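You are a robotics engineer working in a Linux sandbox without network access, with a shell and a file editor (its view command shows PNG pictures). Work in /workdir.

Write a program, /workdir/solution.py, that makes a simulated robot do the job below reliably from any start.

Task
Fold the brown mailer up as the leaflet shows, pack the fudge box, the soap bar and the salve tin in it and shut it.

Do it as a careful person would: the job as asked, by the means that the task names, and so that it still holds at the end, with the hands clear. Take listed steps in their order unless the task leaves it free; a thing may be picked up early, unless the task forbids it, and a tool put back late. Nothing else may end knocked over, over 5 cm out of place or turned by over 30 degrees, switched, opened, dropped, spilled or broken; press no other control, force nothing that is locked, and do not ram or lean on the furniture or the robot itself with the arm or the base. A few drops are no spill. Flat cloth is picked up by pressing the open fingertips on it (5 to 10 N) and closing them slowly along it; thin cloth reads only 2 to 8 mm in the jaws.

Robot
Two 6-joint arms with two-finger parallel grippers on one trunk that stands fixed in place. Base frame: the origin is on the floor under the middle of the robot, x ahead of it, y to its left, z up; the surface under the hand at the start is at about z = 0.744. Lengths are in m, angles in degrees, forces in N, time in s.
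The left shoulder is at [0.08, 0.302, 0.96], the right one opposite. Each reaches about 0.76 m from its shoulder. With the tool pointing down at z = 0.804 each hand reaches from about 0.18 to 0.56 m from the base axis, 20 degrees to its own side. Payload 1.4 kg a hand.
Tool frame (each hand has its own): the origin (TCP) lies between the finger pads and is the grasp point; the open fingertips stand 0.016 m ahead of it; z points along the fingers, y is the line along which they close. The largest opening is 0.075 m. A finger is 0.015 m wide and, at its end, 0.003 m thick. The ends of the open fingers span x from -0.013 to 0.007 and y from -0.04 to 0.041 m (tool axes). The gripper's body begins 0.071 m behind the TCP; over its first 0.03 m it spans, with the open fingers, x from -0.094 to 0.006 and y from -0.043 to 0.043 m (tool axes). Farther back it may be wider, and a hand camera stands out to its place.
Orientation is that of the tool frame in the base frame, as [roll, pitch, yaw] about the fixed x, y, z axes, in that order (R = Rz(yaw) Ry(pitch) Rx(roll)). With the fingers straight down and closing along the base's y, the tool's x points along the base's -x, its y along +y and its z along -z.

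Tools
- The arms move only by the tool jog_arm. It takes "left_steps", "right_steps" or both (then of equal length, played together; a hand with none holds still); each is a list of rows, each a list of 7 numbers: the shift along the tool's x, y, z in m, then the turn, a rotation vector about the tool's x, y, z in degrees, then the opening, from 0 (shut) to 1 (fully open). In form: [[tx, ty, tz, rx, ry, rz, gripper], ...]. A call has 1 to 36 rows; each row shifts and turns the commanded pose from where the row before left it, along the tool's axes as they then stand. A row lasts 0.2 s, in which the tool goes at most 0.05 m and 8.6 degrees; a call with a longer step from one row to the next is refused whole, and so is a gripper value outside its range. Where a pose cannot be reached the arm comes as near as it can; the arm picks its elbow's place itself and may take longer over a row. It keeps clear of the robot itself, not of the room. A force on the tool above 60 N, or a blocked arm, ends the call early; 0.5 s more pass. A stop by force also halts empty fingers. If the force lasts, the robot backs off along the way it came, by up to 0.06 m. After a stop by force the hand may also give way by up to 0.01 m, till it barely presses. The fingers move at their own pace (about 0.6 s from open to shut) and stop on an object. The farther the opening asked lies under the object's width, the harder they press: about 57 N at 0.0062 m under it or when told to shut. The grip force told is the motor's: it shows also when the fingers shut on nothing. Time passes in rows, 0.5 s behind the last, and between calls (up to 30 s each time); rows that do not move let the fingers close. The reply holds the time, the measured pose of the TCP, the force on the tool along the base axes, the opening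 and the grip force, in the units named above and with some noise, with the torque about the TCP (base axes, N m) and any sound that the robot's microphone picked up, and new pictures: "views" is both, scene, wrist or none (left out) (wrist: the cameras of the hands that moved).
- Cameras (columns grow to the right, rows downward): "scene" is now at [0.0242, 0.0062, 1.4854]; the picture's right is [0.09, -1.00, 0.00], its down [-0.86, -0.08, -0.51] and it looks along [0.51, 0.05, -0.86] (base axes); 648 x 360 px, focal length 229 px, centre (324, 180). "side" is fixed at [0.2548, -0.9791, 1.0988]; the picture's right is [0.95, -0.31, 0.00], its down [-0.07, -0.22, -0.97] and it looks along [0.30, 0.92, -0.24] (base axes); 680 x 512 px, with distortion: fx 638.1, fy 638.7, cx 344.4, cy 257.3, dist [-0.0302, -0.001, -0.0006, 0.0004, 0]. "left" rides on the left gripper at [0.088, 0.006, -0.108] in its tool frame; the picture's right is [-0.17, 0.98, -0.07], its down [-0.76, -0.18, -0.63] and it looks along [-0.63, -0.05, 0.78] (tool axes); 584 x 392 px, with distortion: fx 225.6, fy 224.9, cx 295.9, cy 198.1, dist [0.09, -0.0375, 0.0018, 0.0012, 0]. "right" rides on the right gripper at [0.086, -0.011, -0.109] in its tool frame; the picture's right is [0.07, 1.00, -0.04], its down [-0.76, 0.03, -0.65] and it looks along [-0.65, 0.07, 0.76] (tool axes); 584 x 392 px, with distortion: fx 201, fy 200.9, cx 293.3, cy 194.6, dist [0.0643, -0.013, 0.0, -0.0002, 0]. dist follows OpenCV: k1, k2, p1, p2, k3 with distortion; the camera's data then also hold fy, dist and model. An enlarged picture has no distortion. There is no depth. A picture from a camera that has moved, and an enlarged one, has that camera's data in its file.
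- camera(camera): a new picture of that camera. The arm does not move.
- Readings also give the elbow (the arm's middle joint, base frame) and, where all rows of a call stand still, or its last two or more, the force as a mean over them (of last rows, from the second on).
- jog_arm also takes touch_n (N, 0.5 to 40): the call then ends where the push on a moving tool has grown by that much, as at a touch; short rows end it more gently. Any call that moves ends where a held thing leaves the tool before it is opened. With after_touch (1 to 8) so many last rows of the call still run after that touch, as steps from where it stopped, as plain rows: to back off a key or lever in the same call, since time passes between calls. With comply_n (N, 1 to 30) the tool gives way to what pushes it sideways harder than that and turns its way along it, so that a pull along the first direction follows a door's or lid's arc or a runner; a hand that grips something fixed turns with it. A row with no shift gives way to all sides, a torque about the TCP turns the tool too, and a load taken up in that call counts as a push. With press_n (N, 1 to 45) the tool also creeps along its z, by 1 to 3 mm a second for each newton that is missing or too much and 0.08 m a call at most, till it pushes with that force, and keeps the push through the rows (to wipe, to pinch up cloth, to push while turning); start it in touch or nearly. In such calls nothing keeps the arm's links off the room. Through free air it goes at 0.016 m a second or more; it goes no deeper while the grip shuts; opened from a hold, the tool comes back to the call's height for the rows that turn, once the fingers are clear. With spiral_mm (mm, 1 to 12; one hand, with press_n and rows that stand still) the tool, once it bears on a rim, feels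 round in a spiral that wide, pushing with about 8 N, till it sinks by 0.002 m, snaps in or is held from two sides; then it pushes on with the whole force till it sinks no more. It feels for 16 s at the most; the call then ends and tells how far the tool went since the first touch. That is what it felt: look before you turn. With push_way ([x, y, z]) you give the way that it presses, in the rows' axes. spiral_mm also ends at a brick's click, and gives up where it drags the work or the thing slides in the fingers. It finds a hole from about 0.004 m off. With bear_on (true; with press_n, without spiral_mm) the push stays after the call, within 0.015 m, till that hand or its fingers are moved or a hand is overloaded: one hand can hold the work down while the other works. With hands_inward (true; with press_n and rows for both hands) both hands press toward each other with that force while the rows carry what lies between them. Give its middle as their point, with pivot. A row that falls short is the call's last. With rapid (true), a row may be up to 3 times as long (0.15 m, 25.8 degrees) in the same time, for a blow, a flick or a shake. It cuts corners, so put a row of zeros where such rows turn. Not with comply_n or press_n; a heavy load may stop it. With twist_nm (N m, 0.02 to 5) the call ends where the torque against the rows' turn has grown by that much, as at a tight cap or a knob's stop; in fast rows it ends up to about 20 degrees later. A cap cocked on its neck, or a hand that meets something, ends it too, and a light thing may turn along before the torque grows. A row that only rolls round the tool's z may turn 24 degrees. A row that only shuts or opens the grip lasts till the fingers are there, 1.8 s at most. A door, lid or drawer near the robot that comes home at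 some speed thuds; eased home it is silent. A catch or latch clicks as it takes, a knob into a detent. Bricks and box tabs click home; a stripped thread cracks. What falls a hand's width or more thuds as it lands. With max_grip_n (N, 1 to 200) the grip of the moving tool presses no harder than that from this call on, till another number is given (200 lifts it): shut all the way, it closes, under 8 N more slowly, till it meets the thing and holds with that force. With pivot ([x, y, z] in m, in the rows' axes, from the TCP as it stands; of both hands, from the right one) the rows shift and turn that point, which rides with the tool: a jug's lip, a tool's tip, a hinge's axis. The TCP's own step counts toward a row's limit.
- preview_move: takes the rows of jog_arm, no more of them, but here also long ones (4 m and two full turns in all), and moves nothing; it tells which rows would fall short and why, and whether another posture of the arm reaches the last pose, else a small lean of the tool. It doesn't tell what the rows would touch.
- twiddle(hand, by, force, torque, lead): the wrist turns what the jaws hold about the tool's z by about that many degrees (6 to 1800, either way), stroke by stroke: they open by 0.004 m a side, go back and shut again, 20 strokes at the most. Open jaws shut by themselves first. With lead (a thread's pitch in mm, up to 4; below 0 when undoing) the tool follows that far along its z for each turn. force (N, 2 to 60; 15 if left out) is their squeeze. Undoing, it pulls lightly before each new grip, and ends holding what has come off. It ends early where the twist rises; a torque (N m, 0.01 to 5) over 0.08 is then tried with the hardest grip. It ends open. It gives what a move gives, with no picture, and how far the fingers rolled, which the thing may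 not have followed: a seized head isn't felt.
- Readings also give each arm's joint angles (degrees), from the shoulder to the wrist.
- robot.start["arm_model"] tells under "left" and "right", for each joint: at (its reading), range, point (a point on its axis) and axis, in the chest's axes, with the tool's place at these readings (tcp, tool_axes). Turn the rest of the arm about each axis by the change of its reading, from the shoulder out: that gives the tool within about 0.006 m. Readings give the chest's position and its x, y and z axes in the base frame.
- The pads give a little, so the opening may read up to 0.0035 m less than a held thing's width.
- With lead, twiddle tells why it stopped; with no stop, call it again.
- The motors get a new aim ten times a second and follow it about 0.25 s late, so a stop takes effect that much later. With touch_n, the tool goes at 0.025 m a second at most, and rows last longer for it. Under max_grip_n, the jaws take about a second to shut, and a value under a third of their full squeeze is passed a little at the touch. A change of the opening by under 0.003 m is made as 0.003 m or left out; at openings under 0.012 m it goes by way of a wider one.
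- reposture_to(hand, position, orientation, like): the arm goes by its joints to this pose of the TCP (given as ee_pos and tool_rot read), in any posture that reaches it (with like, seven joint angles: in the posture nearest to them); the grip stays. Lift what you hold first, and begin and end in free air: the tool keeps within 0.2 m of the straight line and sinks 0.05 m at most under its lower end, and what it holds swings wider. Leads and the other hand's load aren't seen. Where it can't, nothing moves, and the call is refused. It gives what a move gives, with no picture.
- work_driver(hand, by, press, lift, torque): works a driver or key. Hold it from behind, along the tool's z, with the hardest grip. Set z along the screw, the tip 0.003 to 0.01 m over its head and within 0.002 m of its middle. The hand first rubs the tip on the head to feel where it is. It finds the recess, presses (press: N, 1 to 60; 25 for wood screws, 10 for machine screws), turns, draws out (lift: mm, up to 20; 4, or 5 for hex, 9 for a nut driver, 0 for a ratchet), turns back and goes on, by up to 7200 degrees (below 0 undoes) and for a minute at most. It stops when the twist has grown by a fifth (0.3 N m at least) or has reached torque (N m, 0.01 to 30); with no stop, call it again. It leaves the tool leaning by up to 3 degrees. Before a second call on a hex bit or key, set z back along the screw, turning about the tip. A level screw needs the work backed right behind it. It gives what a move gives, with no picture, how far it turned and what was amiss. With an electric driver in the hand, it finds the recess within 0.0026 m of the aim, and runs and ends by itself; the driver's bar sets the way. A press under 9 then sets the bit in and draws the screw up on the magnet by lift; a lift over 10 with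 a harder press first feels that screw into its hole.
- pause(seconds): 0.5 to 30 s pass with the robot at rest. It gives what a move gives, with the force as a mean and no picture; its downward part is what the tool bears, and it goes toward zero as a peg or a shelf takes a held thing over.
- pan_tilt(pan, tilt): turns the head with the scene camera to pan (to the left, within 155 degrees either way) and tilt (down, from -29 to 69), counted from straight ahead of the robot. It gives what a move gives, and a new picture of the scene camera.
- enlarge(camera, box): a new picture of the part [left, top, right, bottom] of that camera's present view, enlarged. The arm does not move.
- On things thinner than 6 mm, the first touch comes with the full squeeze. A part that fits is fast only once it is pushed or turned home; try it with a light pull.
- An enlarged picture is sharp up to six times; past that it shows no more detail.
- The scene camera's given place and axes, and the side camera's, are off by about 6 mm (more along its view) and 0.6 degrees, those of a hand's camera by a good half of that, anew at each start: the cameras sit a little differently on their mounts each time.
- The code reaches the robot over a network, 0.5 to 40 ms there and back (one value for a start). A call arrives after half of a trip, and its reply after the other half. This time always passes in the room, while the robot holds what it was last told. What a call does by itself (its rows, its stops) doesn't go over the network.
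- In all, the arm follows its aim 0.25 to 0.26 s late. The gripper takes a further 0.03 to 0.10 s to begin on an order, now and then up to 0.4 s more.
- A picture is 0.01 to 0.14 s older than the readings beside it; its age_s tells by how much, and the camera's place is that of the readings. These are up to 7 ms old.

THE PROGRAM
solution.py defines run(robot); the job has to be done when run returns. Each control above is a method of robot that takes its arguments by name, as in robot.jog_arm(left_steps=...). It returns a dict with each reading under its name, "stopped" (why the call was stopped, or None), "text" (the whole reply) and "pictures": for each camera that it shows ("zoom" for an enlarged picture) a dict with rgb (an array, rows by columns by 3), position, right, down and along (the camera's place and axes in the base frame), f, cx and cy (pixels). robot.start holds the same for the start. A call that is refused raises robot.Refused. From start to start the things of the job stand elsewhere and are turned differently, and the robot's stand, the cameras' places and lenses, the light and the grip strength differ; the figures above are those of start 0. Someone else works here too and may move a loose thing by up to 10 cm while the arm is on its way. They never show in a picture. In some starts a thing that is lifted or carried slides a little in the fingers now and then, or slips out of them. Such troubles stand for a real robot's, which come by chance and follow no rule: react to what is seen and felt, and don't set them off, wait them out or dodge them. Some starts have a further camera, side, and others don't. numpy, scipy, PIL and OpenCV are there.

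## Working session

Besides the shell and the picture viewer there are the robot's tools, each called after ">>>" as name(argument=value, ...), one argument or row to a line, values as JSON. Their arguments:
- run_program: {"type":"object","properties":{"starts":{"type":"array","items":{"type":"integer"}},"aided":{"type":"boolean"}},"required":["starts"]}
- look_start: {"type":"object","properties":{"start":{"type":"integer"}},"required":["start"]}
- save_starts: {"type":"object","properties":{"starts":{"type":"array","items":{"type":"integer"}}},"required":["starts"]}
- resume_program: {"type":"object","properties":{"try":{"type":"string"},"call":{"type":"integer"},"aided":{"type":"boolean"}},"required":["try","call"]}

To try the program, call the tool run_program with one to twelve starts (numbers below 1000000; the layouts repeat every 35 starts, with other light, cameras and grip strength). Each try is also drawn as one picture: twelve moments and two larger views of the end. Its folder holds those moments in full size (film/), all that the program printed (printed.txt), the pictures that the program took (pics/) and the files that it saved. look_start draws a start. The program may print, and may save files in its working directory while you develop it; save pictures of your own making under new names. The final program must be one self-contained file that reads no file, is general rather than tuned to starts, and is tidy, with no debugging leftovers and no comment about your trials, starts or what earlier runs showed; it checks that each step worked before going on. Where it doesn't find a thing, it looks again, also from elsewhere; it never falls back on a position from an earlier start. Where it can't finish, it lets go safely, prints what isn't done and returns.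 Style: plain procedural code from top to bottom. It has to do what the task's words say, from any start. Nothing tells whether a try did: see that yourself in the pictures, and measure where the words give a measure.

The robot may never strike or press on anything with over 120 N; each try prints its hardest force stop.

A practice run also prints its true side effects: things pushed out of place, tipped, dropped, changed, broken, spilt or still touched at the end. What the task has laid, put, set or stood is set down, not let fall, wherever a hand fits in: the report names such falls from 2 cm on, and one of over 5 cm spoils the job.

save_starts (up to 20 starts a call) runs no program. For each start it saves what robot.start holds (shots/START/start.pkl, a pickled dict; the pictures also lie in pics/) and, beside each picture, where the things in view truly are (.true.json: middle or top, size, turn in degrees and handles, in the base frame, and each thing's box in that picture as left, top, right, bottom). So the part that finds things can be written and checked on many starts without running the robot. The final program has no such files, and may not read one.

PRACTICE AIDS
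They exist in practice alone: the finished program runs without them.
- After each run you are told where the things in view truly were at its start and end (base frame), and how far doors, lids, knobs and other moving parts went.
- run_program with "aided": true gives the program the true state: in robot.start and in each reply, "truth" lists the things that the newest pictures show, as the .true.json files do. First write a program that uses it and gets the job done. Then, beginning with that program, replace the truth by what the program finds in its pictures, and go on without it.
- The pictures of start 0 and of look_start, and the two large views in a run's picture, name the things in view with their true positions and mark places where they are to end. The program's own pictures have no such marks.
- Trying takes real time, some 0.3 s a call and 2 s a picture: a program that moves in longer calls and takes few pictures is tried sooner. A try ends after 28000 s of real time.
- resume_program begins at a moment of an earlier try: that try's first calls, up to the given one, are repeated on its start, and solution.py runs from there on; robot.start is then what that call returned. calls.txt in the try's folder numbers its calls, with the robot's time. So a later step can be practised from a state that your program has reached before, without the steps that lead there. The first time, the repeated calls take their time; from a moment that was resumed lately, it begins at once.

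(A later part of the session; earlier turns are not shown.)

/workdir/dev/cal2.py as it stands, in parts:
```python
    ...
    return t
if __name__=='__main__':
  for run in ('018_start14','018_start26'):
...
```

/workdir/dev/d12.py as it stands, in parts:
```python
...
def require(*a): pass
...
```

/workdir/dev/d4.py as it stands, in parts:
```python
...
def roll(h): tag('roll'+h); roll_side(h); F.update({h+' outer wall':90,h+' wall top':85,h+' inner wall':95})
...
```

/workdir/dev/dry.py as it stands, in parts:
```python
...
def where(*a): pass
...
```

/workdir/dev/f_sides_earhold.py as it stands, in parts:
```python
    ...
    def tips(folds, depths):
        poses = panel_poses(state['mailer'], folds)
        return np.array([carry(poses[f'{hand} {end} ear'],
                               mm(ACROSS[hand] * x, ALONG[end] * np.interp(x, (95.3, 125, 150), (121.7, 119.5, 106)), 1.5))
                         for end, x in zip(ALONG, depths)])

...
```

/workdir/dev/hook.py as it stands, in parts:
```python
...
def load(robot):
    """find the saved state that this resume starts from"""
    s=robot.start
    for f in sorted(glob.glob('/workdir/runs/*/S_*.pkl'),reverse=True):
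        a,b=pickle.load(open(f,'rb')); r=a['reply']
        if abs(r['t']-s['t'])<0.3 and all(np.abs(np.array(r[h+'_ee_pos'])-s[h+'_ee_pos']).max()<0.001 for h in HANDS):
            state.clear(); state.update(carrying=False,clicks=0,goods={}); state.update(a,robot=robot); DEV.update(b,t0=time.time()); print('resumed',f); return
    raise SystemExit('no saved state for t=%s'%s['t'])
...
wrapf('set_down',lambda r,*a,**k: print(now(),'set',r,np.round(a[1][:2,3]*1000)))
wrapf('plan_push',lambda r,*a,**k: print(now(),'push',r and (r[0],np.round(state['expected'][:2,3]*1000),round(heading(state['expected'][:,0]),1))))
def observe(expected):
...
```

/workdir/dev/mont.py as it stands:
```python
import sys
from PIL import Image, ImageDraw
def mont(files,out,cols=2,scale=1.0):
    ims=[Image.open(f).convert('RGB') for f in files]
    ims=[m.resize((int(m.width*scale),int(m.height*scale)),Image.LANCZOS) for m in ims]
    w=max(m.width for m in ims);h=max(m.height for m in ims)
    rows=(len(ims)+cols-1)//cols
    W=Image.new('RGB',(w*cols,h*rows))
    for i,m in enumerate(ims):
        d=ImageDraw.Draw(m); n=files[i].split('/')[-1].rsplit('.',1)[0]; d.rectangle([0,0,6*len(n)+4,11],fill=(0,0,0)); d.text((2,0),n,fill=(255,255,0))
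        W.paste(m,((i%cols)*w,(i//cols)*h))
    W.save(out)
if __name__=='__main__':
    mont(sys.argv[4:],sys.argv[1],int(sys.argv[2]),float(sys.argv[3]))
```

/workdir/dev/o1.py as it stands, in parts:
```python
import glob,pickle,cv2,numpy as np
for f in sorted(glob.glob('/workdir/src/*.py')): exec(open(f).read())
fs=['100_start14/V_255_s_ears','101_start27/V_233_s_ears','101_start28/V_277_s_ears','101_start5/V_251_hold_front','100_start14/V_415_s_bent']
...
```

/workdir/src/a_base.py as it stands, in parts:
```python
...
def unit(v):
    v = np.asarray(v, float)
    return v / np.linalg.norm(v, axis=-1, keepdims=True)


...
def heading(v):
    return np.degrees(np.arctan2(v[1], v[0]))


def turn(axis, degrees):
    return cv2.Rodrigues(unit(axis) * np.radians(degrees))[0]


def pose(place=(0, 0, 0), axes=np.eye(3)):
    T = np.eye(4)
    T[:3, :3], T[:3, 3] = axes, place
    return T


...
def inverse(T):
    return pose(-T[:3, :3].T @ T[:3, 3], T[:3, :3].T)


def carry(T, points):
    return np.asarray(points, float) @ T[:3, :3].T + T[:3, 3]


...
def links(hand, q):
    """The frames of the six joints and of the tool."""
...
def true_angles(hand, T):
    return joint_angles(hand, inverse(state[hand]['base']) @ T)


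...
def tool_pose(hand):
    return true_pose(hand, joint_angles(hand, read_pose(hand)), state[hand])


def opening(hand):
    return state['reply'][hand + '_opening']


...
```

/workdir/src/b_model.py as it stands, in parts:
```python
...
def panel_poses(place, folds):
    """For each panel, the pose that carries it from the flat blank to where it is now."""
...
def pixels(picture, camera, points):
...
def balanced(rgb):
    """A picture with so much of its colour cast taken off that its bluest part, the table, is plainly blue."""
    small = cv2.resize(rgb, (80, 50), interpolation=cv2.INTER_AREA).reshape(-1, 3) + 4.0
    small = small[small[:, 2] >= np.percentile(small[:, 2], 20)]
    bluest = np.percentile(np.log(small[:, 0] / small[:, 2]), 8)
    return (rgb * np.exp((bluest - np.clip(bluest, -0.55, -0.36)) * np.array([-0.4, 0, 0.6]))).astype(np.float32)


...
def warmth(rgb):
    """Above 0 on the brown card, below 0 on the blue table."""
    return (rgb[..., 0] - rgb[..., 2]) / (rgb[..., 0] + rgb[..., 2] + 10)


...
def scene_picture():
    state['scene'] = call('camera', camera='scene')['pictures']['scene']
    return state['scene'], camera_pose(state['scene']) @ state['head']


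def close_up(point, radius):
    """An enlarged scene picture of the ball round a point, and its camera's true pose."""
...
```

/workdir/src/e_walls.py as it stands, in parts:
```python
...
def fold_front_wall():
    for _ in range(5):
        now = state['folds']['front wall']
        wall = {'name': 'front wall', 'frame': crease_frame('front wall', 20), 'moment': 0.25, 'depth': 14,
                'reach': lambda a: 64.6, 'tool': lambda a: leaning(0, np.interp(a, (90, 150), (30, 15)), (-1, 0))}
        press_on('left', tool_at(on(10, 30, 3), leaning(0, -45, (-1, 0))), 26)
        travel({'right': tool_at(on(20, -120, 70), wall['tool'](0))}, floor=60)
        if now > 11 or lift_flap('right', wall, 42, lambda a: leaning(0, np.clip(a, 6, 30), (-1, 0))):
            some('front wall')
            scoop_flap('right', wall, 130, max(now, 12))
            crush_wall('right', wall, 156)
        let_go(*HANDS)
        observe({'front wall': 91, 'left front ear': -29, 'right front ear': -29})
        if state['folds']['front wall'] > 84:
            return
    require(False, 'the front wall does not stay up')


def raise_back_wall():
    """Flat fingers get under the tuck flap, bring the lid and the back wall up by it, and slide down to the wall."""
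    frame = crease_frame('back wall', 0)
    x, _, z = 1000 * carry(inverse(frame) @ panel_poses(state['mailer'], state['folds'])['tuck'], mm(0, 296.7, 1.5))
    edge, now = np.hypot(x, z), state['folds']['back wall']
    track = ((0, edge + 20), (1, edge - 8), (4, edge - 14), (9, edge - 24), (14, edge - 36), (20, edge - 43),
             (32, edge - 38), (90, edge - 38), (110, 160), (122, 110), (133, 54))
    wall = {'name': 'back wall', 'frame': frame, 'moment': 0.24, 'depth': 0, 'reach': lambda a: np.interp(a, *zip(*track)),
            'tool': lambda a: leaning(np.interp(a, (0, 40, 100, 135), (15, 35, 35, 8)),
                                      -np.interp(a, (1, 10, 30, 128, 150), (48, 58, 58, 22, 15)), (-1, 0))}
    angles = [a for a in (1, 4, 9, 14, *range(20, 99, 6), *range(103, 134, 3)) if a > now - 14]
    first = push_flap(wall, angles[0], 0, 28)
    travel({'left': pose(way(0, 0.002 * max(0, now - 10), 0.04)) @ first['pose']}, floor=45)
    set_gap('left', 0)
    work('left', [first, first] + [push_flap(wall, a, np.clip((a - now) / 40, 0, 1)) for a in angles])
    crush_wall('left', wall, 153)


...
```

View /workdir/pics/m.png

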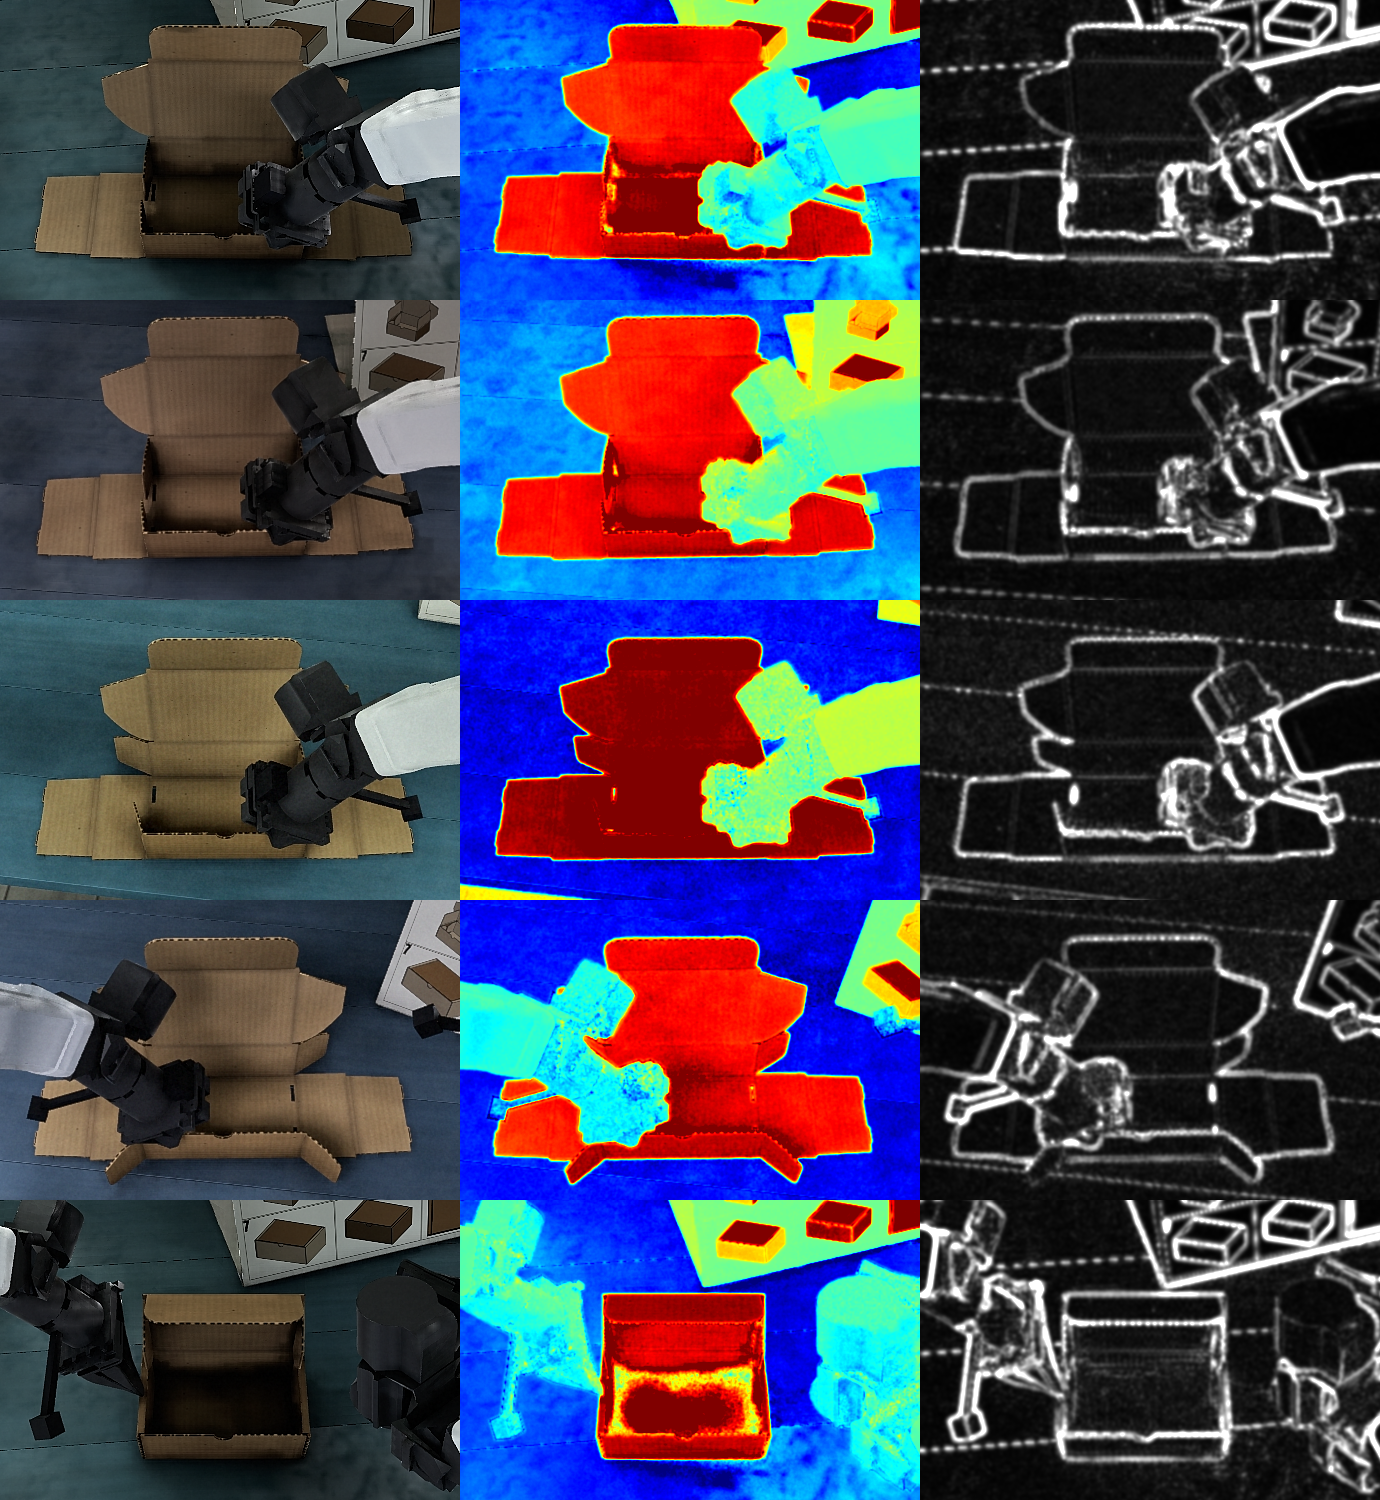

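```bash
cd /workdir && cat > src/b_observe.py <<'E'


# ---------------------------------------------------------------- seeing how far the mailer is folded

JOINTS = [name for name in PANELS if name != 'floor' and 'tab' not in name]
OUTLINES = np.array([np.resize(panel['outline'], (10, 3)) for panel in PANELS.values()])
OUTWARD = np.array([np.resize(unit(np.cross(np.roll(panel['outline'], -1, 0) - panel['outline'], Z)), (10, 3))
                    for panel in PANELS.values()])
SLABS = np.concatenate([OUTLINES - 0.001 * Z, OUTLINES + 0.001 * Z], 1)
OWNERS = np.array([list(PANELS).index(name) for name in EDGE_OWNERS])


def arm_mask(picture, camera):
    """Where the arms may hide things in a picture."""
    mask = np.zeros(picture['rgb'].shape[:2], np.uint8)
    for hand in HANDS:
        frames = [state[hand]['base'] @ T for T in links(hand, true_angles(hand, tool_pose(hand)))]
        elbow, knuckle, wrist = (T[:3, 3] for T in frames[2:5])
        body, lens, *tips = carry(frames[-1], np.r_[mm((-44, 0, -75), (95, 0, -115)), TIP + np.outer((-0.5, 0.5), Y) * opening(hand)])
        for a, b, radii in ((elbow, knuckle, (70, 58)), (knuckle, wrist, (58, 58)), (wrist, body, (55, 68)),
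                            (knuckle, carry(frames[3], mm(70, 0, -74)), (45, 48)), (body, lens, (20, 25)),
                            (body, tips[0], (55, 12)), (body, tips[1], (55, 12))):
            for point, radius in zip(np.linspace(a, b, 9), np.linspace(*radii, 9) / 1000):
                size = picture['f'] * radius / max(0.05, carry(inverse(camera), point)[2])
                cv2.circle(mask, [int(v) for v in pixels(picture, camera, point)], int(size), 1, -1)
    return mask > 0


def cue_maps(picture, camera):
    """For each pixel, how much it looks like card, and how much like a cut edge of it."""
    rgb, hidden = balanced(picture['rgb']), arm_mask(picture, camera)
    card = np.clip((warmth(cv2.GaussianBlur(rgb, (0, 0), 0.8)) - 0.1) / 0.08, -1, 1)
    card = np.where(card > 0, card, card * ~hidden * np.clip(rgb.max(2) / 20, 0, 1))
    light = np.log(rgb[..., 0] + 12)
    rough = cv2.GaussianBlur(np.abs(cv2.GaussianBlur(light, (0, 0), 0.7) - cv2.GaussianBlur(light, (0, 0), 2)), (0, 0), 1.5)
    beside_arm = cv2.dilate((hidden & (cv2.blur(card, (5, 5)) < 0.2)).astype(np.uint8), np.ones((13, 13))) > 0
    return cv2.GaussianBlur(card, (0, 0), 1.2), np.where(beside_arm, 0, np.tanh(rough / 0.12) - 0.45).astype(np.float32)


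def resemblance(picture, camera, cues, place, folds):
    """How well a mailer with this pose and these folds covers the card in a picture, and meets its cut edges."""
    poses = np.array(list(panel_poses(place, folds).values())[1:])
    R, origins = poses[:, :3, :3], poses[:, None, :3, 3]
    covered = np.zeros(cues[0].shape, np.uint8)
    for corners in (16 * pixels(picture, camera, SLABS @ R.transpose(0, 2, 1) + origins)).astype(np.int32):
        cv2.fillConvexPoly(covered, cv2.convexHull(corners), 1, shift=4)
    points = (R[OWNERS] @ EDGE_POINTS[..., None])[..., 0] + origins[OWNERS, 0]
    facing = ((R[OWNERS] @ EDGE_OUTWARD[..., None])[..., 0] * unit(camera[:3, 3] - points)).sum(1)
    points, facing = points[facing > 0], facing[facing > 0]
    start, end = (points - origins) @ R - CARD / 2 * Z, (camera[:3, 3] - origins) @ R - CARD / 2 * Z
    share = start[..., 2:] / (start[..., 2:] - end[..., 2:])
    beyond = (start + share * (end - start)) @ OUTWARD.transpose(0, 2, 1) - (OUTLINES * OUTWARD).sum(2)[:, None]
    hidden = ((share[..., 0] > 0.002) & (beyond < 0.001).all(2)).any(0)
    edges = cv2.remap(cues[1], pixels(picture, camera, points)[None].astype(np.float32), None, cv2.INTER_LINEAR)[0]
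    return cues[0][covered > 0].sum() + EW * edges @ (np.minimum(2 * facing, 1) * ~hidden)


EW = 25


def climb(score, values, moves):
    """Step along the moves for as long as that raises the score, in ever smaller steps."""
    best = score(values)
    for step in (8, 4, 2, 1, 0.5):
        before = -np.inf
        while best > before + 5:
            before = best
            for change in (sign * step * move for move in moves for sign in (1, -1)):
                while (tried := score(values + change)) > best:
                    best, values = tried, values + change
    return values


def fit_mailer(picture, camera, expected):
    cues = cue_maps(picture, camera)
    old = np.array([0, 0, 0] + [state['folds'][name] for name in JOINTS])
    hoped = np.array([0, 0, 0] + [expected.get(name, state['folds'][name]) for name in JOINTS])
    firmness = np.array([1, 1, 2] + [1.5 if name in expected else 6 for name in JOINTS])
    firmness[[3 + JOINTS.index('lid')]] *= 5
    moves = dict(zip(['x', 'y', 'yaw'] + JOINTS, np.eye(len(old))))

    def shape(v):
        return state['mailer'] @ pose(mm(v[0], v[1], 0), turn(Z, v[2] / 2)), {**state['folds'], **dict(zip(JOINTS, v[3:]))}

    def score(v):
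        return resemblance(picture, camera, cues, *shape(v)) - firmness @ np.hypot(v - hoped, 2)

    values = max((climb(score, v, list(moves.values())[:3]) for v in (old, hoped)), key=score)
    for move in [moves[name] for name in expected] * 2:
        low, high = sorted((old @ move, hoped @ move))
        values = max([values] + [values + move * (angle - values @ move) for angle in np.arange(low - 20, high + 21, 4)], key=score)
    paired = [moves[PANELS[name]['parent']] - k * moves[name] for name, k in (('lid', 1.5), ('tuck', 2))]
    values = climb(score, values, list(moves.values()) + paired + [moves['y'] + 0.4 * moves['back wall'] - moves['front wall']])
    return shape(values)
E
cat > dev/o2.py <<'E'
import glob,pickle,cv2,numpy as np,sys,time,os
os.environ['OMP_NUM_THREADS']='1'; cv2.setNumThreads(1)
for f in sorted(glob.glob('/workdir/src/*.py')): exec(compile(open(f).read(),f,'exec'))
from multiprocessing import Pool
ab=lambda k:''.join(w[0] for w in k.split())
def draw(d,place,folds,col,im):
    P=panel_poses(place,folds)
    for n,p in PANELS.items(): cv2.polylines(im,[((pixels(d['pic'],d['cam'],carry(P[n],p['outline']))*2+0.5)*16).astype(np.int32)],True,col,1,cv2.LINE_AA,4)
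def one(f):
    d=pickle.load(open(f,'rb')); state.clear(); state.update(d['state']); state['mailer']=d['prior'][0]; state['folds']={**dict.fromkeys(PANELS,0.),**d['prior'][1]}
    t=time.time(); r=fit_mailer(d['pic'],d['cam'],d['expected']); place,folds=r[:2]; t=time.time()-t
    D=inverse(d['mailer'])@place; e={'x':D[0,3]*1000,'y':D[1,3]*1000,'yaw':heading(D[:,0]),**{n:folds[n]-d['folds'][n] for n in JOINTS if n in d['seen']}}
    im=d['pic']['rgb'].copy(); m=arm_mask(d['pic'],d['cam']); im[m]=im[m]*0.7+(0,0,70); im=cv2.resize(im,None,fx=2,fy=2); draw(d,d['mailer'],d['folds'],(0,255,0),im); draw(d,place,folds,(255,0,0),im)
    cv2.putText(im,f[5:],(130,20),0,0.6,(255,255,0)); cv2.imwrite('/tmp/o_'+f[5:].replace('/','_')[:-4]+'.png',im[:,120:-120,::-1])
    lim=lambda n:{'x':1.5,'y':1.5,'yaw':0.6,'back wall':2,'front wall':3,'lid':2.5,'tuck':4}.get(n,6)
    bad=' '.join(f"{ab(n) if n in PANELS else n}{v:+.1f}"+(f"({d['folds'][n]:.0f})" if n in PANELS else '') for n,v in e.items() if abs(v)>lim(n))
    return f,t,e,bad,r[2:]
if __name__=='__main__':
    fs=sorted(sum([glob.glob('runs/%s.pkl'%a) for a in sys.argv[1:]],[]))
    R=Pool(2).map(one,fs,1)
    for f,t,e,bad,x in R:
        if bad and not os.environ.get('Q'): print(f[5:-4].replace('_start','.').replace('/V_',' ')[:26],bad,*np.round(x,2))
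    print('time',np.mean([r[1] for r in R]), np.round(np.percentile([r[4] for r in R],(0,5,50,100)),2) if R[0][4] else '')
    print(' '.join(f"{ab(n) if n in PANELS else n} {np.median(v):+.1f}±{np.percentile(np.abs(v),90):.1f}" for n in ['x','y','yaw']+JOINTS if (v:=[r[2][n] for r in R if n in r[2]])))
E
OMP_NUM_THREADS=1 python3 dev/o2.py '10[0125]_*/V_*'
```

```text
100.14 116_s_laid fw-5.0(-0)
100.14 178_fold_back_wall bw-2.2(52)
100.14 189_fold_back_wall x-1.9 t-6.9(21)
100.14 208_hold_front x-1.7
100.14 299_sidew lwt+11.1(85)
100.14 307_hold_front yaw+0.6
100.14 344_sidew liw+8.0(94) rwt+11.1(85)
100.14 352_hold_front x-1.9 y-1.9 yaw+1.0
100.14 373_s_wings riw+8.0(95)
100.14 401_s_wings lbe+6.5(90)
100.14 415_s_bent y-1.7
101.22 123_s_laid fw-7.0(-0)
101.22 179_fold_back_wall t+6.1(13) lw+6.5(0)
101.28 190_fold_back_wall t+12.8(20)
101.28 231_hold_front x-1.7
101.5 173_s_laid fw-7.0(-0)
101.5 232_fold_back_wall l+2.9(-7)
101.5 251_hold_front x-2.3
102.22 226_slide y+1.8
102.22 246_s_ears y+1.9
102.22 280_s_ears x+1.7
102.22 286_s_ears x+1.6
105.22 272_s_ears x+1.8
105.22 282_s_ears x+1.9
105.22 331_sidew lbe-6.7(90) lwt+18.4(78)
105.22 376_sidew lbe+7.0(90) rwt-83.5(92) riw-87.4(88)
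105.22 405_s_wings lbe-7.5(90)
105.22 412_slide liw+8.0(102)
105.22 433_s_wings liw+8.0(102) rbe-8.0(90)
105.22 472_s_shut liw+8.1(102) rfe+6.5(90)
time 0.592304248254276 
x +0.3±1.5 y +0.2±1.1 yaw +0.0±0.4 fw -0.5±2.5 bw +0.0±1.0 l +0.0±1.0 t +0.1±2.6 lfe -0.5±1.6 lbe +0.0±3.2 low +0.0±1.0 lwt +0.0±1.4 liw +0.0±2.7 lw +0.5±4.0 rfe +0.0±1.5 rbe +0.0±2.2 row +0.0±1.1 rwt -0.0±2.0 riw +0.0±1.0 rw +0.0±1.6
```

```bash
cd /workdir && python3 dev/mont.py pics/m.png 2 0.85 /tmp/o_101_start5_V_251*.png /tmp/o_105_start22_V_376*.png /tmp/o_100_start14_V_352*.png /tmp/o_101_start28_V_190*.png
```

```text
(no output)
```

View /workdir/pics/m.png

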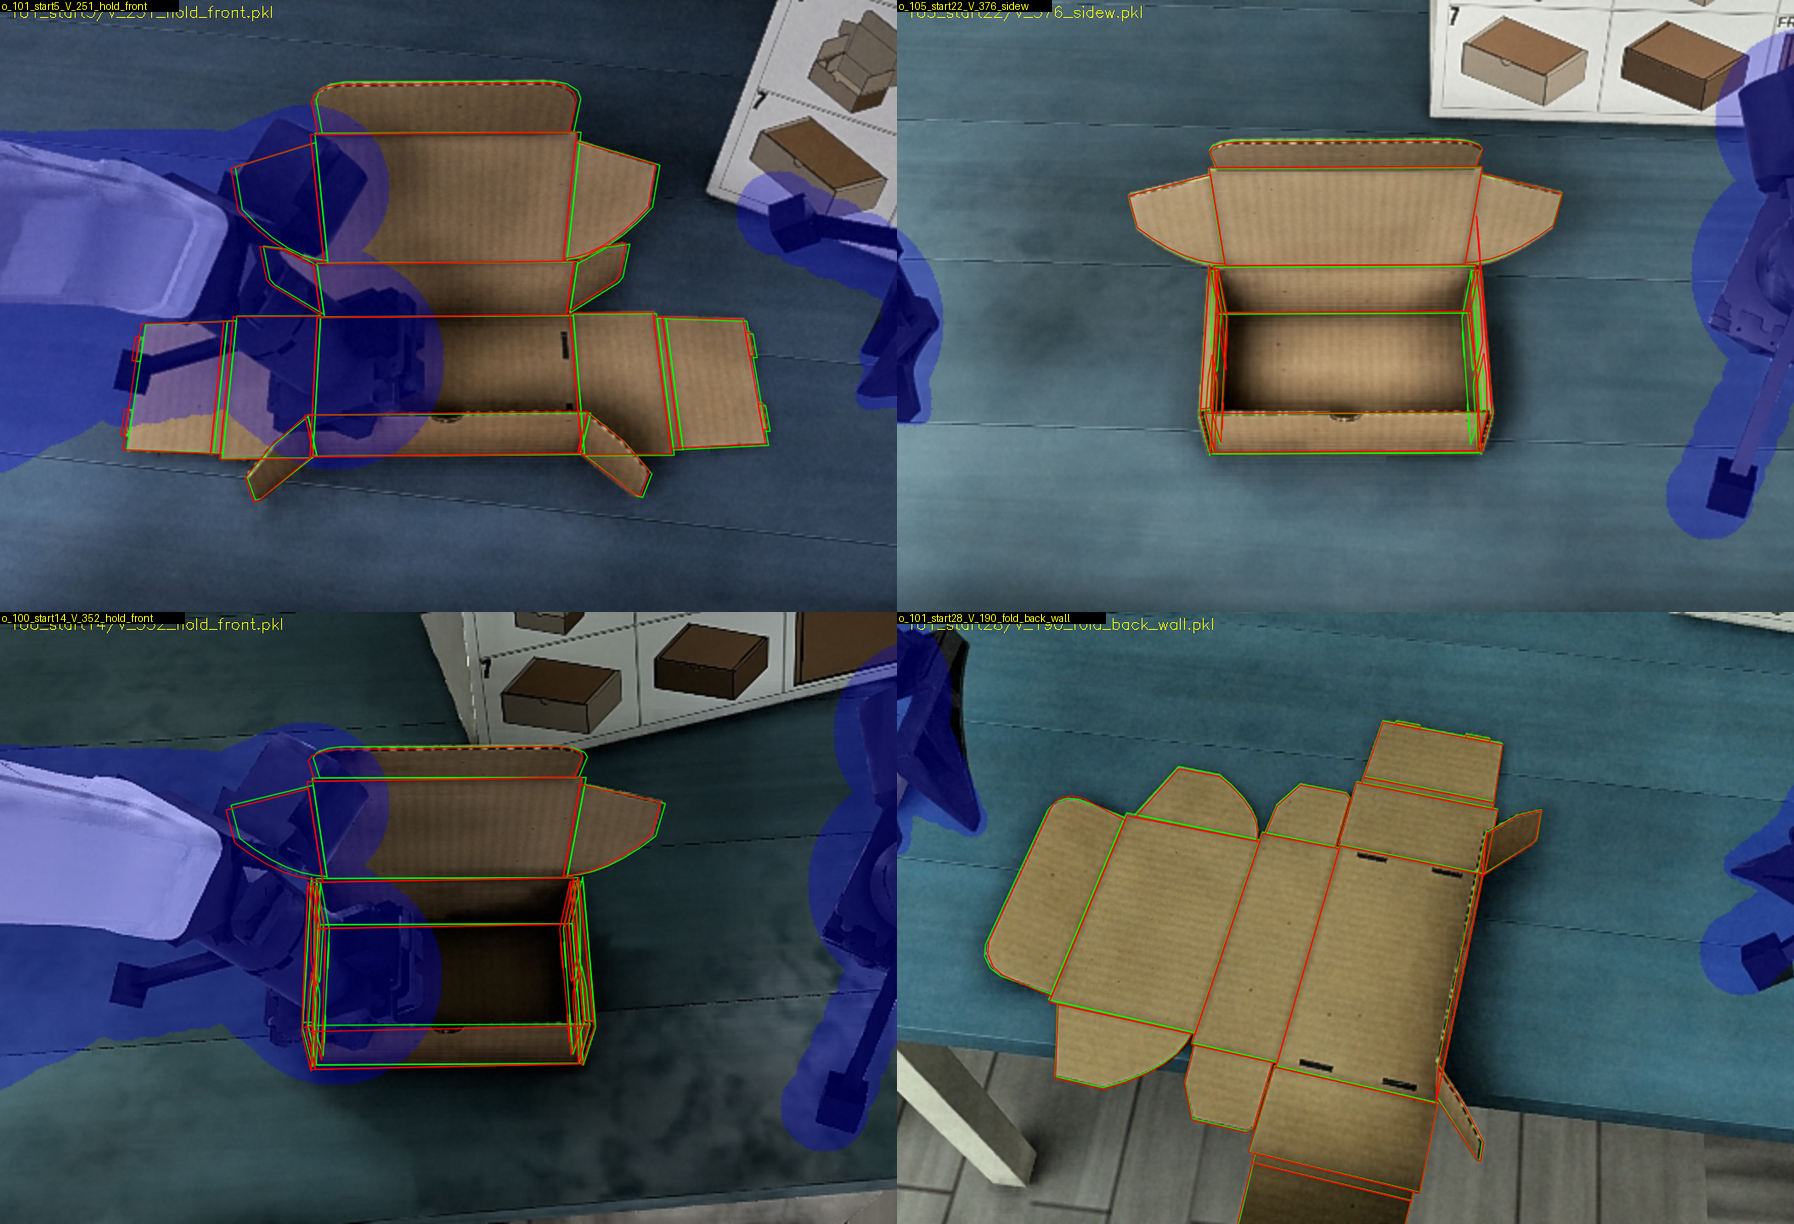

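```bash
cd /workdir && python3 - <<'E'
s=open('src/b_observe.py').read()
s=s.replace("""    card = np.clip((warmth(cv2.GaussianBlur(rgb, (0, 0), 0.8)) - 0.1) / 0.08, -1, 1)
""","""    card = np.clip((warmth(cv2.GaussianBlur(rgb, (0, 0), 0.8)) - 0.1) / 0.08, -1, 1)
    card = np.clip(2 * cv2.GaussianBlur(card, (0, 0), 1.8) + BIAS, -1, 1)
""").replace("return cv2.GaussianBlur(card, (0, 0), 1.2), np.where","return card, np.where")
s=s.replace("EW = 25","import os; EW = float(os.environ.get('EW',25)); BIAS=float(os.environ.get('BIAS',0.5))")
s=s.replace("""    def score(v):
        return resemblance(picture, camera, cues, *shape(v)) - firmness @ np.hypot(v - hoped, 2)
""","""    def score(v):
        under_table = sum(min(0, angle) for name, angle in zip(JOINTS, v[3:]) if PANELS[name]['parent'] == 'floor')
        return resemblance(picture, camera, cues, *shape(v)) - firmness @ np.hypot(v - hoped, 2) + 50 * under_table
""")
open('src/b_observe.py','w').write(s)
E
for b in 0.4 0.8 1.0; do for e in 12 25; do echo B$b E$e; Q=1 BIAS=$b EW=$e OMP_NUM_THREADS=1 python3 dev/o2.py '10[0125]_*/V_*' | tail -1; done; done
```

```text
B0.4 E12
x +0.0±1.1 y -0.0±0.9 yaw +0.0±0.4 fw -0.3±2.4 bw +0.0±0.7 l +0.0±1.0 t +0.4±2.3 lfe -0.2±1.5 lbe +0.0±1.6 low +0.4±1.4 lwt -0.0±1.9 liw +0.0±1.5 lw +0.5±2.5 rfe +0.0±1.5 rbe +0.0±1.0 row +0.0±0.5 rwt -0.5±2.0 riw +0.0±1.2 rw +0.0±1.3
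B0.4 E25
x +0.2±1.3 y +0.0±0.8 yaw +0.0±0.4 fw -0.2±2.2 bw +0.0±0.9 l +0.0±1.1 t +0.2±4.5 lfe +0.0±1.9 lbe +0.0±2.6 low +0.4±1.4 lwt +0.0±2.6 liw +0.0±2.0 lw +0.0±3.0 rfe +0.0±2.0 rbe +0.0±1.5 row +0.0±1.0 rwt -0.5±2.0 riw +0.0±1.0 rw +0.0±1.1
B0.8 E12
x -0.0±1.0 y -0.4±1.1 yaw +0.0±0.4 fw -0.0±3.0 bw +0.0±1.0 l +0.0±1.1 t +0.5±2.4 lfe +0.0±2.0 lbe -0.0±2.4 low +0.0±1.5 lwt +0.0±1.5 liw +0.0±1.0 lw +0.0±1.5 rfe +0.4±2.0 rbe +0.0±1.2 row +0.0±1.0 rwt +0.0±1.6 riw +0.0±1.2 rw +0.0±1.5
B0.8 E25
x +0.0±1.0 y -0.5±1.0 yaw +0.0±0.4 fw -0.1±2.5 bw -0.1±1.0 l +0.0±1.0 t +0.5±5.5 lfe +0.0±1.7 lbe +0.0±2.6 low +0.1±2.5 lwt +0.0±2.0 liw +0.0±4.2 lw +0.1±2.5 rfe +0.1±2.0 rbe +0.0±1.0 row +0.1±1.5 rwt +0.0±1.6 riw +0.0±1.5 rw +0.0±1.5
B1.0 E12
x -0.0±1.1 y -0.5±1.5 yaw +0.0±0.4 fw +0.1±3.6 bw +0.0±1.4 l +0.0±1.0 t +0.5±3.8 lfe +0.0±2.0 lbe -0.0±1.7 low +0.0±2.3 lwt +0.0±1.5 liw +0.0±1.0 lw +0.0±1.0 rfe +0.1±2.1 rbe +0.0±1.9 row +0.1±2.0 rwt +0.0±2.0 riw +0.0±1.6 rw +0.5±2.0
B1.0 E25
x -0.0±1.3 y -0.6±1.4 yaw +0.0±0.4 fw +0.2±3.0 bw -0.1±1.2 l +0.0±1.1 t +0.1±5.5 lfe +0.0±1.9 lbe +0.0±2.7 low +0.1±2.8 lwt +0.0±1.9 liw +0.0±1.5 lw +0.5±2.0 rfe +0.1±2.5 rbe +0.0±1.9 row +0.4±2.1 rwt +0.0±2.0 riw +0.0±1.5 rw +0.5±2.0
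```

```bash
cd /workdir && python3 - <<'E'
s=open('src/b_observe.py').read()
s=s[:s.index('def resemblance')].replace('+ BIAS','+ 0.55')+'''def covered(picture, camera, poses):
    """The pixels of a picture that panels with these poses cover."""
    mask = np.zeros(picture['rgb'].shape[:2], np.uint8)
    for corners in 16 * pixels(picture, camera, [carry(poses[name], slab) for name, slab in zip(PANELS, SLABS)]):
        cv2.fillConvexPoly(mask, cv2.convexHull(corners.astype(np.int32)), 1, shift=4)
    return mask > 0


def edges_in_view(camera, poses):
    """Points along the cut edges of panels with these poses, and how fully a camera sees the cut at each."""
    stack = np.array([poses[name] for name in PANELS])
    R, origins, lens = stack[:, :3, :3], stack[:, None, :3, 3], camera[:3, 3]
    points = (R[OWNERS] @ EDGE_POINTS[..., None])[..., 0] + origins[OWNERS, 0]
    facing = ((R[OWNERS] @ EDGE_OUTWARD[..., None])[..., 0] * unit(lens - points)).sum(1)
    points, facing = points[facing > 0], facing[facing > 0]
    start, end = (points - origins) @ R - CARD / 2 * Z, (lens - origins) @ R - CARD / 2 * Z
    share = start[..., 2:] / (start[..., 2:] - end[..., 2:])
    beyond = (start + share * (end - start)) @ OUTWARD.transpose(0, 2, 1) - (OUTLINES * OUTWARD).sum(2)[:, None]
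    hidden = ((share[..., 0] > 0.002) & (beyond < 0.001).all(2)).any(0)
    return points, np.minimum(2 * facing, 1) * ~hidden


def climb(score, values, moves, steps):
    """Step along the moves for as long as that raises the score, in ever smaller steps."""
    best = score(values)
    for step in steps:
        before = -np.inf
        while best > before + 5:
            before = best
            for change in (sign * step * move for move in moves for sign in (1, -1)):
                while (tried := score(values + change)) > best:
                    best, values = tried, values + change
    return values


def fit_mailer(picture, camera, expected):
    """The pose and the folds that best cover the card in a picture and meet its cut edges, and how well they do."""
    card, cut = cue_maps(picture, camera)
    old = np.array([0, 0, 0] + [state['folds'][name] for name in JOINTS])
    hoped = np.array([0, 0, 0] + [expected.get(name, state['folds'][name]) for name in JOINTS])
    firmness = np.array([1, 1, 2] + [(1.5 if name in expected else 6) * (5 if name == 'lid' else 1) for name in JOINTS])
    moves = dict(zip(['x', 'y', 'yaw'] + JOINTS, np.eye(len(old))))

    def shape(v):
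        return state['mailer'] @ pose(mm(v[0], v[1], 0), turn(Z, v[2] / 2)), dict(zip(JOINTS, v[3:]))

    def score(v):
        poses = panel_poses(*shape(v))
        points, shown = edges_in_view(camera, poses)
        edges = cv2.remap(cut, pixels(picture, camera, points)[None].astype(np.float32), None, cv2.INTER_LINEAR)[0]
        under_table = sum(min(0, angle) for name, angle in zip(JOINTS, v[3:]) if PANELS[name]['parent'] == 'floor')
        return card[covered(picture, camera, poses)].sum() + 12 * edges @ shown + 50 * under_table - firmness @ np.hypot(v - hoped, 2)

    values = max((climb(score, v, list(moves.values())[:3], (32, 12, 4, 1.5)) for v in (old, hoped)), key=score)
    for move in [moves[name] for name in expected] * 2:
        low, high = sorted((old @ move, hoped @ move))
        values = max([values] + [values + move * (a - values @ move) for a in np.arange(low - 20, high + 21, 4)], key=score)
    paired = [moves['back wall'] - 1.5 * moves['lid'], moves['lid'] - 2 * moves['tuck'],
              moves['y'] + 0.4 * moves['back wall'] - moves['front wall']]
    place, folds = shape(climb(score, values, list(moves.values()) + paired, (8, 4, 2, 1, 0.5)))
    return place, folds, np.mean(card[covered(picture, camera, panel_poses(place, folds))] > -0.5)


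def observe(expected):
    """See where the mailer is and how it is folded, after a step that should have set the expected folds."""
    for radius in (0.22, 0.3, 0.22):
        scene_picture()
        state['mailer'], state['folds'], match = fit_mailer(*close_up(on(0, 30, 60), radius), expected)
        if match > 0.97:
            return
        expected = {**state['folds'], **expected}
    require(False, 'the mailer is not as it should be')
'''
open('src/b_observe.py','w').write(s)
s=open('dev/o2.py').read()
s=s.replace("    t=time.time(); r=fit","""    P=float(os.environ.get('P',0)); rg=np.random.default_rng(len(f)+int(f.split('V_')[1][:3])); a=rg.uniform(0,360); state['mailer']=state['mailer']@pose(mm(P*cos(a),P*sin(a),0),turn(Z,rg.uniform(-1,1)*P/5))
    t=time.time(); r=fit""")
s=s.replace("abs(v)>lim(n))","abs(v)>lim(n)*float(os.environ.get('L',1)))")
open('dev/o2.py','w').write(s)
E
for p in 5 100; do echo P$p; L=1.3 P=$p OMP_NUM_THREADS=1 python3 dev/o2.py '10[0125]_*/V_*' ; done
```

```text
P5
100.14 299_sidew liw+9.6(94) 1.0
100.14 344_sidew rfe-8.6(90) 1.0
101.22 179_fold_back_wall t+7.1(13) 1.0
101.27 133_fold_front_wall fw-5.4(94) 1.0
101.28 212_fold_back_wall x-3.8 bw-6.3(91) l+9.0(-0) 1.0
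101.5 232_fold_back_wall bw-3.5(93) l+5.7(-7) t-9.5(22) 1.0
105.22 331_sidew lwt+12.4(78) 1.0
time 0.6532349979993209 [0.96 0.97 1.   1.  ]
x -0.1±1.2 y -0.2±0.9 yaw +0.0±0.4 fw -0.4±2.5 bw +0.0±0.9 l +0.0±1.0 t +0.0±2.1 lfe +0.0±2.0 lbe +0.0±1.8 low +0.4±1.4 lwt +0.0±1.5 liw +0.0±1.0 lw +0.5±2.0 rfe +0.1±1.7 rbe +0.0±1.0 row +0.0±0.6 rwt -0.3±1.5 riw +0.0±1.5 rw +0.0±1.0
P100
100.14 178_fold_back_wall bw-2.8(52) 0.97
100.14 299_sidew liw+9.6(94) 1.0
100.14 344_sidew rfe-9.1(90) rwt+8.6(85) 1.0
101.22 205_fold_back_wall l+3.5(1) 0.98
101.27 133_fold_front_wall fw-4.9(94) 1.0
101.28 153_s_laid x-3.4 1.0
101.28 177_fold_front_wall x-2.2 1.0
101.28 190_fold_back_wall t+10.8(20) 1.0
101.28 212_fold_back_wall x-2.8 1.0
101.5 232_fold_back_wall bw-2.7(93) l+4.2(-7) 1.0
105.22 169_fold_back_wall fw-3.9(94) t+7.5(22) 1.0
105.22 331_sidew lwt+15.4(78) 1.0
105.22 376_sidew rwt-15.0(92) 1.0
105.22 384_slide yaw+0.8 1.0
time 0.6936753235974358 [0.96 0.97 1.   1.  ]
x -0.0±1.4 y -0.2±0.9 yaw +0.1±0.4 fw -0.3±3.0 bw +0.0±0.8 l +0.0±1.1 t +0.4±2.7 lfe +0.0±2.1 lbe +0.0±1.5 low +0.4±1.9 lwt +0.0±2.0 liw +0.0±1.6 lw +0.5±2.6 rfe +0.0±1.6 rbe +0.0±1.2 row +0.0±1.0 rwt -0.5±2.1 riw +0.0±1.5 rw +0.0±1.5
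```

```bash
cd /workdir && cat dev/dry.py; cat dev/d16.py | head -30; ls dev
```

```text
# offline checker: runs the program's moves without a robot; logs leeway and clearances
import glob
for _f in sorted(glob.glob('/workdir/src/*.py')): exec(compile(open(_f).read(),_f,'exec'))
from scipy.spatial import cKDTree
np.set_printoptions(precision=3,suppress=True,linewidth=170)
LOG=[]
def _box(x,y,z,d=8):
    g=[np.linspace(a,b,max(2,int((b-a)/d)+1)) for a,b in (x,y,z)]; P=np.stack(np.meshgrid(*g),-1).reshape(-1,3)
    return P[np.any([(P[:,i]==g[i][0])|(P[:,i]==g[i][-1]) for i in range(3)],0)]
_F=[]
for h in (0,3,6,10,14,18,23,28,34,40,47,54,62,67,73):
    lo=np.interp(h,(0,40,62,73),(-9.5,-47,-95,-100)); t=np.interp(h,(0,28,73),(2.3,6.5,27))
    for x in np.linspace(lo,4,max(3,int((4-lo)/5))):
        for y in (0,t/2,t): _F.append((x,y,16-h))
_F=np.array(_F)
_B=np.r_[_box((-94,6),(-48,48),(-87,-57)),_box((-76,-12),(-32,32),(-200,-87),12),_box((76,112),(-22,22),(-135,-92)),_box((6,80),(-8,8),(-125,-110))]
def cloud(gap): return np.r_[_F+(0,gap/2,0),(_F+(0,gap/2,0))*(1,-1,1),_B]/1000
def arm_cloud(hand,aim):
    fr=links(hand,true_angles(hand,aim['pose'])); return np.array([a[:3,3]*(1-u)+b[:3,3]*u for a,b in ((fr[2],fr[3]),(fr[3],fr[4]),(fr[4],fr[4]@pose(mm(55,0,0)))) for u in np.linspace(0,1,8)])
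def panel_clear(P,place,folds,skip=()):
    out={}
    for n,T in panel_poses(place,folds).items():
        if n is None or n in skip: continue
        p=carry(inverse(T),P); c=PANELS[n]['outline']; o=unit(np.cross(np.roll(c,-1,0)-c,Z))
        d=np.maximum((p@o.T-(c*o).sum(1)).max(1),0); out[n]=np.hypot(d,np.maximum(np.abs(p[:,2]-0.0015)-0.0015,0)).min()*1000
    return out
_nr=next_row
def next_row(hand,aim):
    r=_nr(hand,aim); LOG.append((hand,aim,state[hand]['order'],state[OTHER[hand]]['aim'],state['mailer'],dict(state['folds']),state.get('tag'))); return r
def call(name,**kw):
    r={'stopped':None,'text':'','t':0}
    for h in HANDS:
        q=true_angles(h,state[h]['aim']['pose']); T=links(h,q-sag(h,q))[-1]
        r.update({h+'_ee_pos':T[:3,3],h+'_tool_rot':Rotation.from_matrix(T[:3,:3]).as_euler('xyz',True),h+'_opening':state[h]['aim']['gap']/1000})
    state['reply']=r; return r
def fresh(x,y,yaw,folds={}):
    state.clear(); LOG.clear(); state.update(carrying=False,clicks=0,table=0.744,mailer=pose((x,y,0.744),turn(Z,yaw)),folds=dict(folds))
    for h in HANDS:
        T=tool_at((0.36,0.3*SIDE[h],0.894),axes((0.2,-0.3*SIDE[h],-1),x=-X))
        state[h]={'base':np.eye(4),'zeros':np.zeros(6),'mount':np.eye(4),'lead':np.zeros(6),'order':T,'aim':stop(T,75)}
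    call('')
def worst():
    return min((min(leeway(h,a['pose']),leeway(h,o)),h,t,tuple(np.round(true_angles(h,o)).astype(int).tolist())) for h,a,o,_,_,_,t in LOG)
def report(skip={}):
    tags=[]
    for e in LOG:
        if (e[6],e[0]) not in tags: tags.append((e[6],e[0]))
    for t,h in tags:
        E=[e for e in LOG if (e[6],e[0])==(t,h)]; hh=[];tb=[];pc={}
        lw=min((min(leeway(h,e[1]['pose']),leeway(h,e[2])),np.round(true_angles(h,e[2])).astype(int).tolist()) for e in E)
        for _,a,o,b,M,fo,_ in E:
            c=cloud(a['gap']); P=carry(a['pose'],c); Q=carry(b['pose'],cloud(b['gap'])); tq=cKDTree(Q); A=arm_cloud(h,a)
            hh.append(1000*min(tq.query(P)[0].min(),tq.query(A)[0].min()-0.04,cKDTree(arm_cloud(OTHER[h],b)).query(A)[0].min()-0.08)); tb.append(1000*(P[c[:,2]<-0.03,2].min()-0.744))
            for n,v in panel_clear(P[c[:,2]<0.005],M,{**fo,**a.get('folds',{})},skip.get(t,())).items(): pc[n]=min(v,pc.get(n,999))
            for n,v in panel_clear(A,M,{**fo,**a.get('folds',{})}).items(): pc['ARM '+n]=min(v-40,pc.get('ARM '+n,999))
            tb.append(1000*(A[:,2].min()-0.744)-40)
        print(t,h,len(E),'leeway %.0f'%lw[0],lw[1],'hands %.0f table %.0f'%(min(hh),min(tb)),{n:round(v) for n,v in pc.items() if v<12})
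def some(*a): pass
def true_folds(): return dict.fromkeys(PANELS,0)
def where(*a): pass
def eye(*a): pass
def side(*a): pass
def look(*a): pass
def look2(*a): pass
def observe(e): state['folds'].update(e)
_fresh=fresh
def fresh(x,y,yaw,folds={}): _fresh(x,y,yaw,{**dict.fromkeys(PANELS,0.0),**folds})
def tagged(*names):
  for n in names:
    def g(*a,_f=globals()[n],_n=n,**k):
        old=state.get('tag'); state['tag']=state.get('stage','')+_n+(str(a[1]) if _n=='fold_ear' else ''); r=_f(*a,**k); state['tag']=old; return r
    globals()[n]=g
import sys; sys.argv=['','[]']
src=open('/workdir/dev/d12.py').read(); exec(src[:src.index('for x,y,yaw in')].replace("if lw<14 or min(c)<35","if t=='fold_earback'"))
for x,y,yaw in ((0.41,0,-90),(0.38,0,-98),(0.38,0.03,-98),(0.39,0.03,-102),(0.37,0.05,-90),(0.37,0.07,-95),(0.35,0.03,-90)):
    fresh(x,y,yaw,{'front wall':91,'back wall':84,'tuck':20,'right front ear':85,**{h+' back ear':-22 for h in HANDS}}); M=state['mailer']; box_place=lambda:M
    hold_front('left'); fold_ear('right','back',152); print(x,y,yaw,end=''); rep()
for x in (0.41,0.42):
  for e in (-43,-30,-20):
    fresh(x,0,-90,{'front wall':91,'back wall':84,'tuck':20,'right front ear':e}); M=state['mailer']; hold_front('left'); LOG.clear(); fold_ear('right','front',142); L=[round(min(leeway('right',a['pose']),leeway('right',o))) for h,a,o,*_ in LOG if h=='right']; print(x,e,L[:32])
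L.sh
__pycache__
cal1.py
cal2.py
cal3.py
cal4.py
cal5.py
cal6.py
cal7.py
ch1.py
charts.pkl
col1.py
col2.py
d1.py
d10.py
d11.py
d12.py
d13.py
d14.py
d15.py
d16.py
d2.py
d3.py
d4.py
d5.py
d6.py
d7.py
d8.py
d9.py
dry.py
e_walls_old.py
f_sides_earhold.py
f_sides_old.py
geo.py
hook.py
it1.py
it2.py
it3.py
kin0.py
lay1.py
lay2.py
lay3.py
leaf.py
lf2.py
lf3.py
lib.py
model.py
mont.py
o1.py
o2.py
rect.npy
s_roll1.py
s_side.py
st1.py
t1.py
t2.py
tr.py
v.sh
vs.py
```

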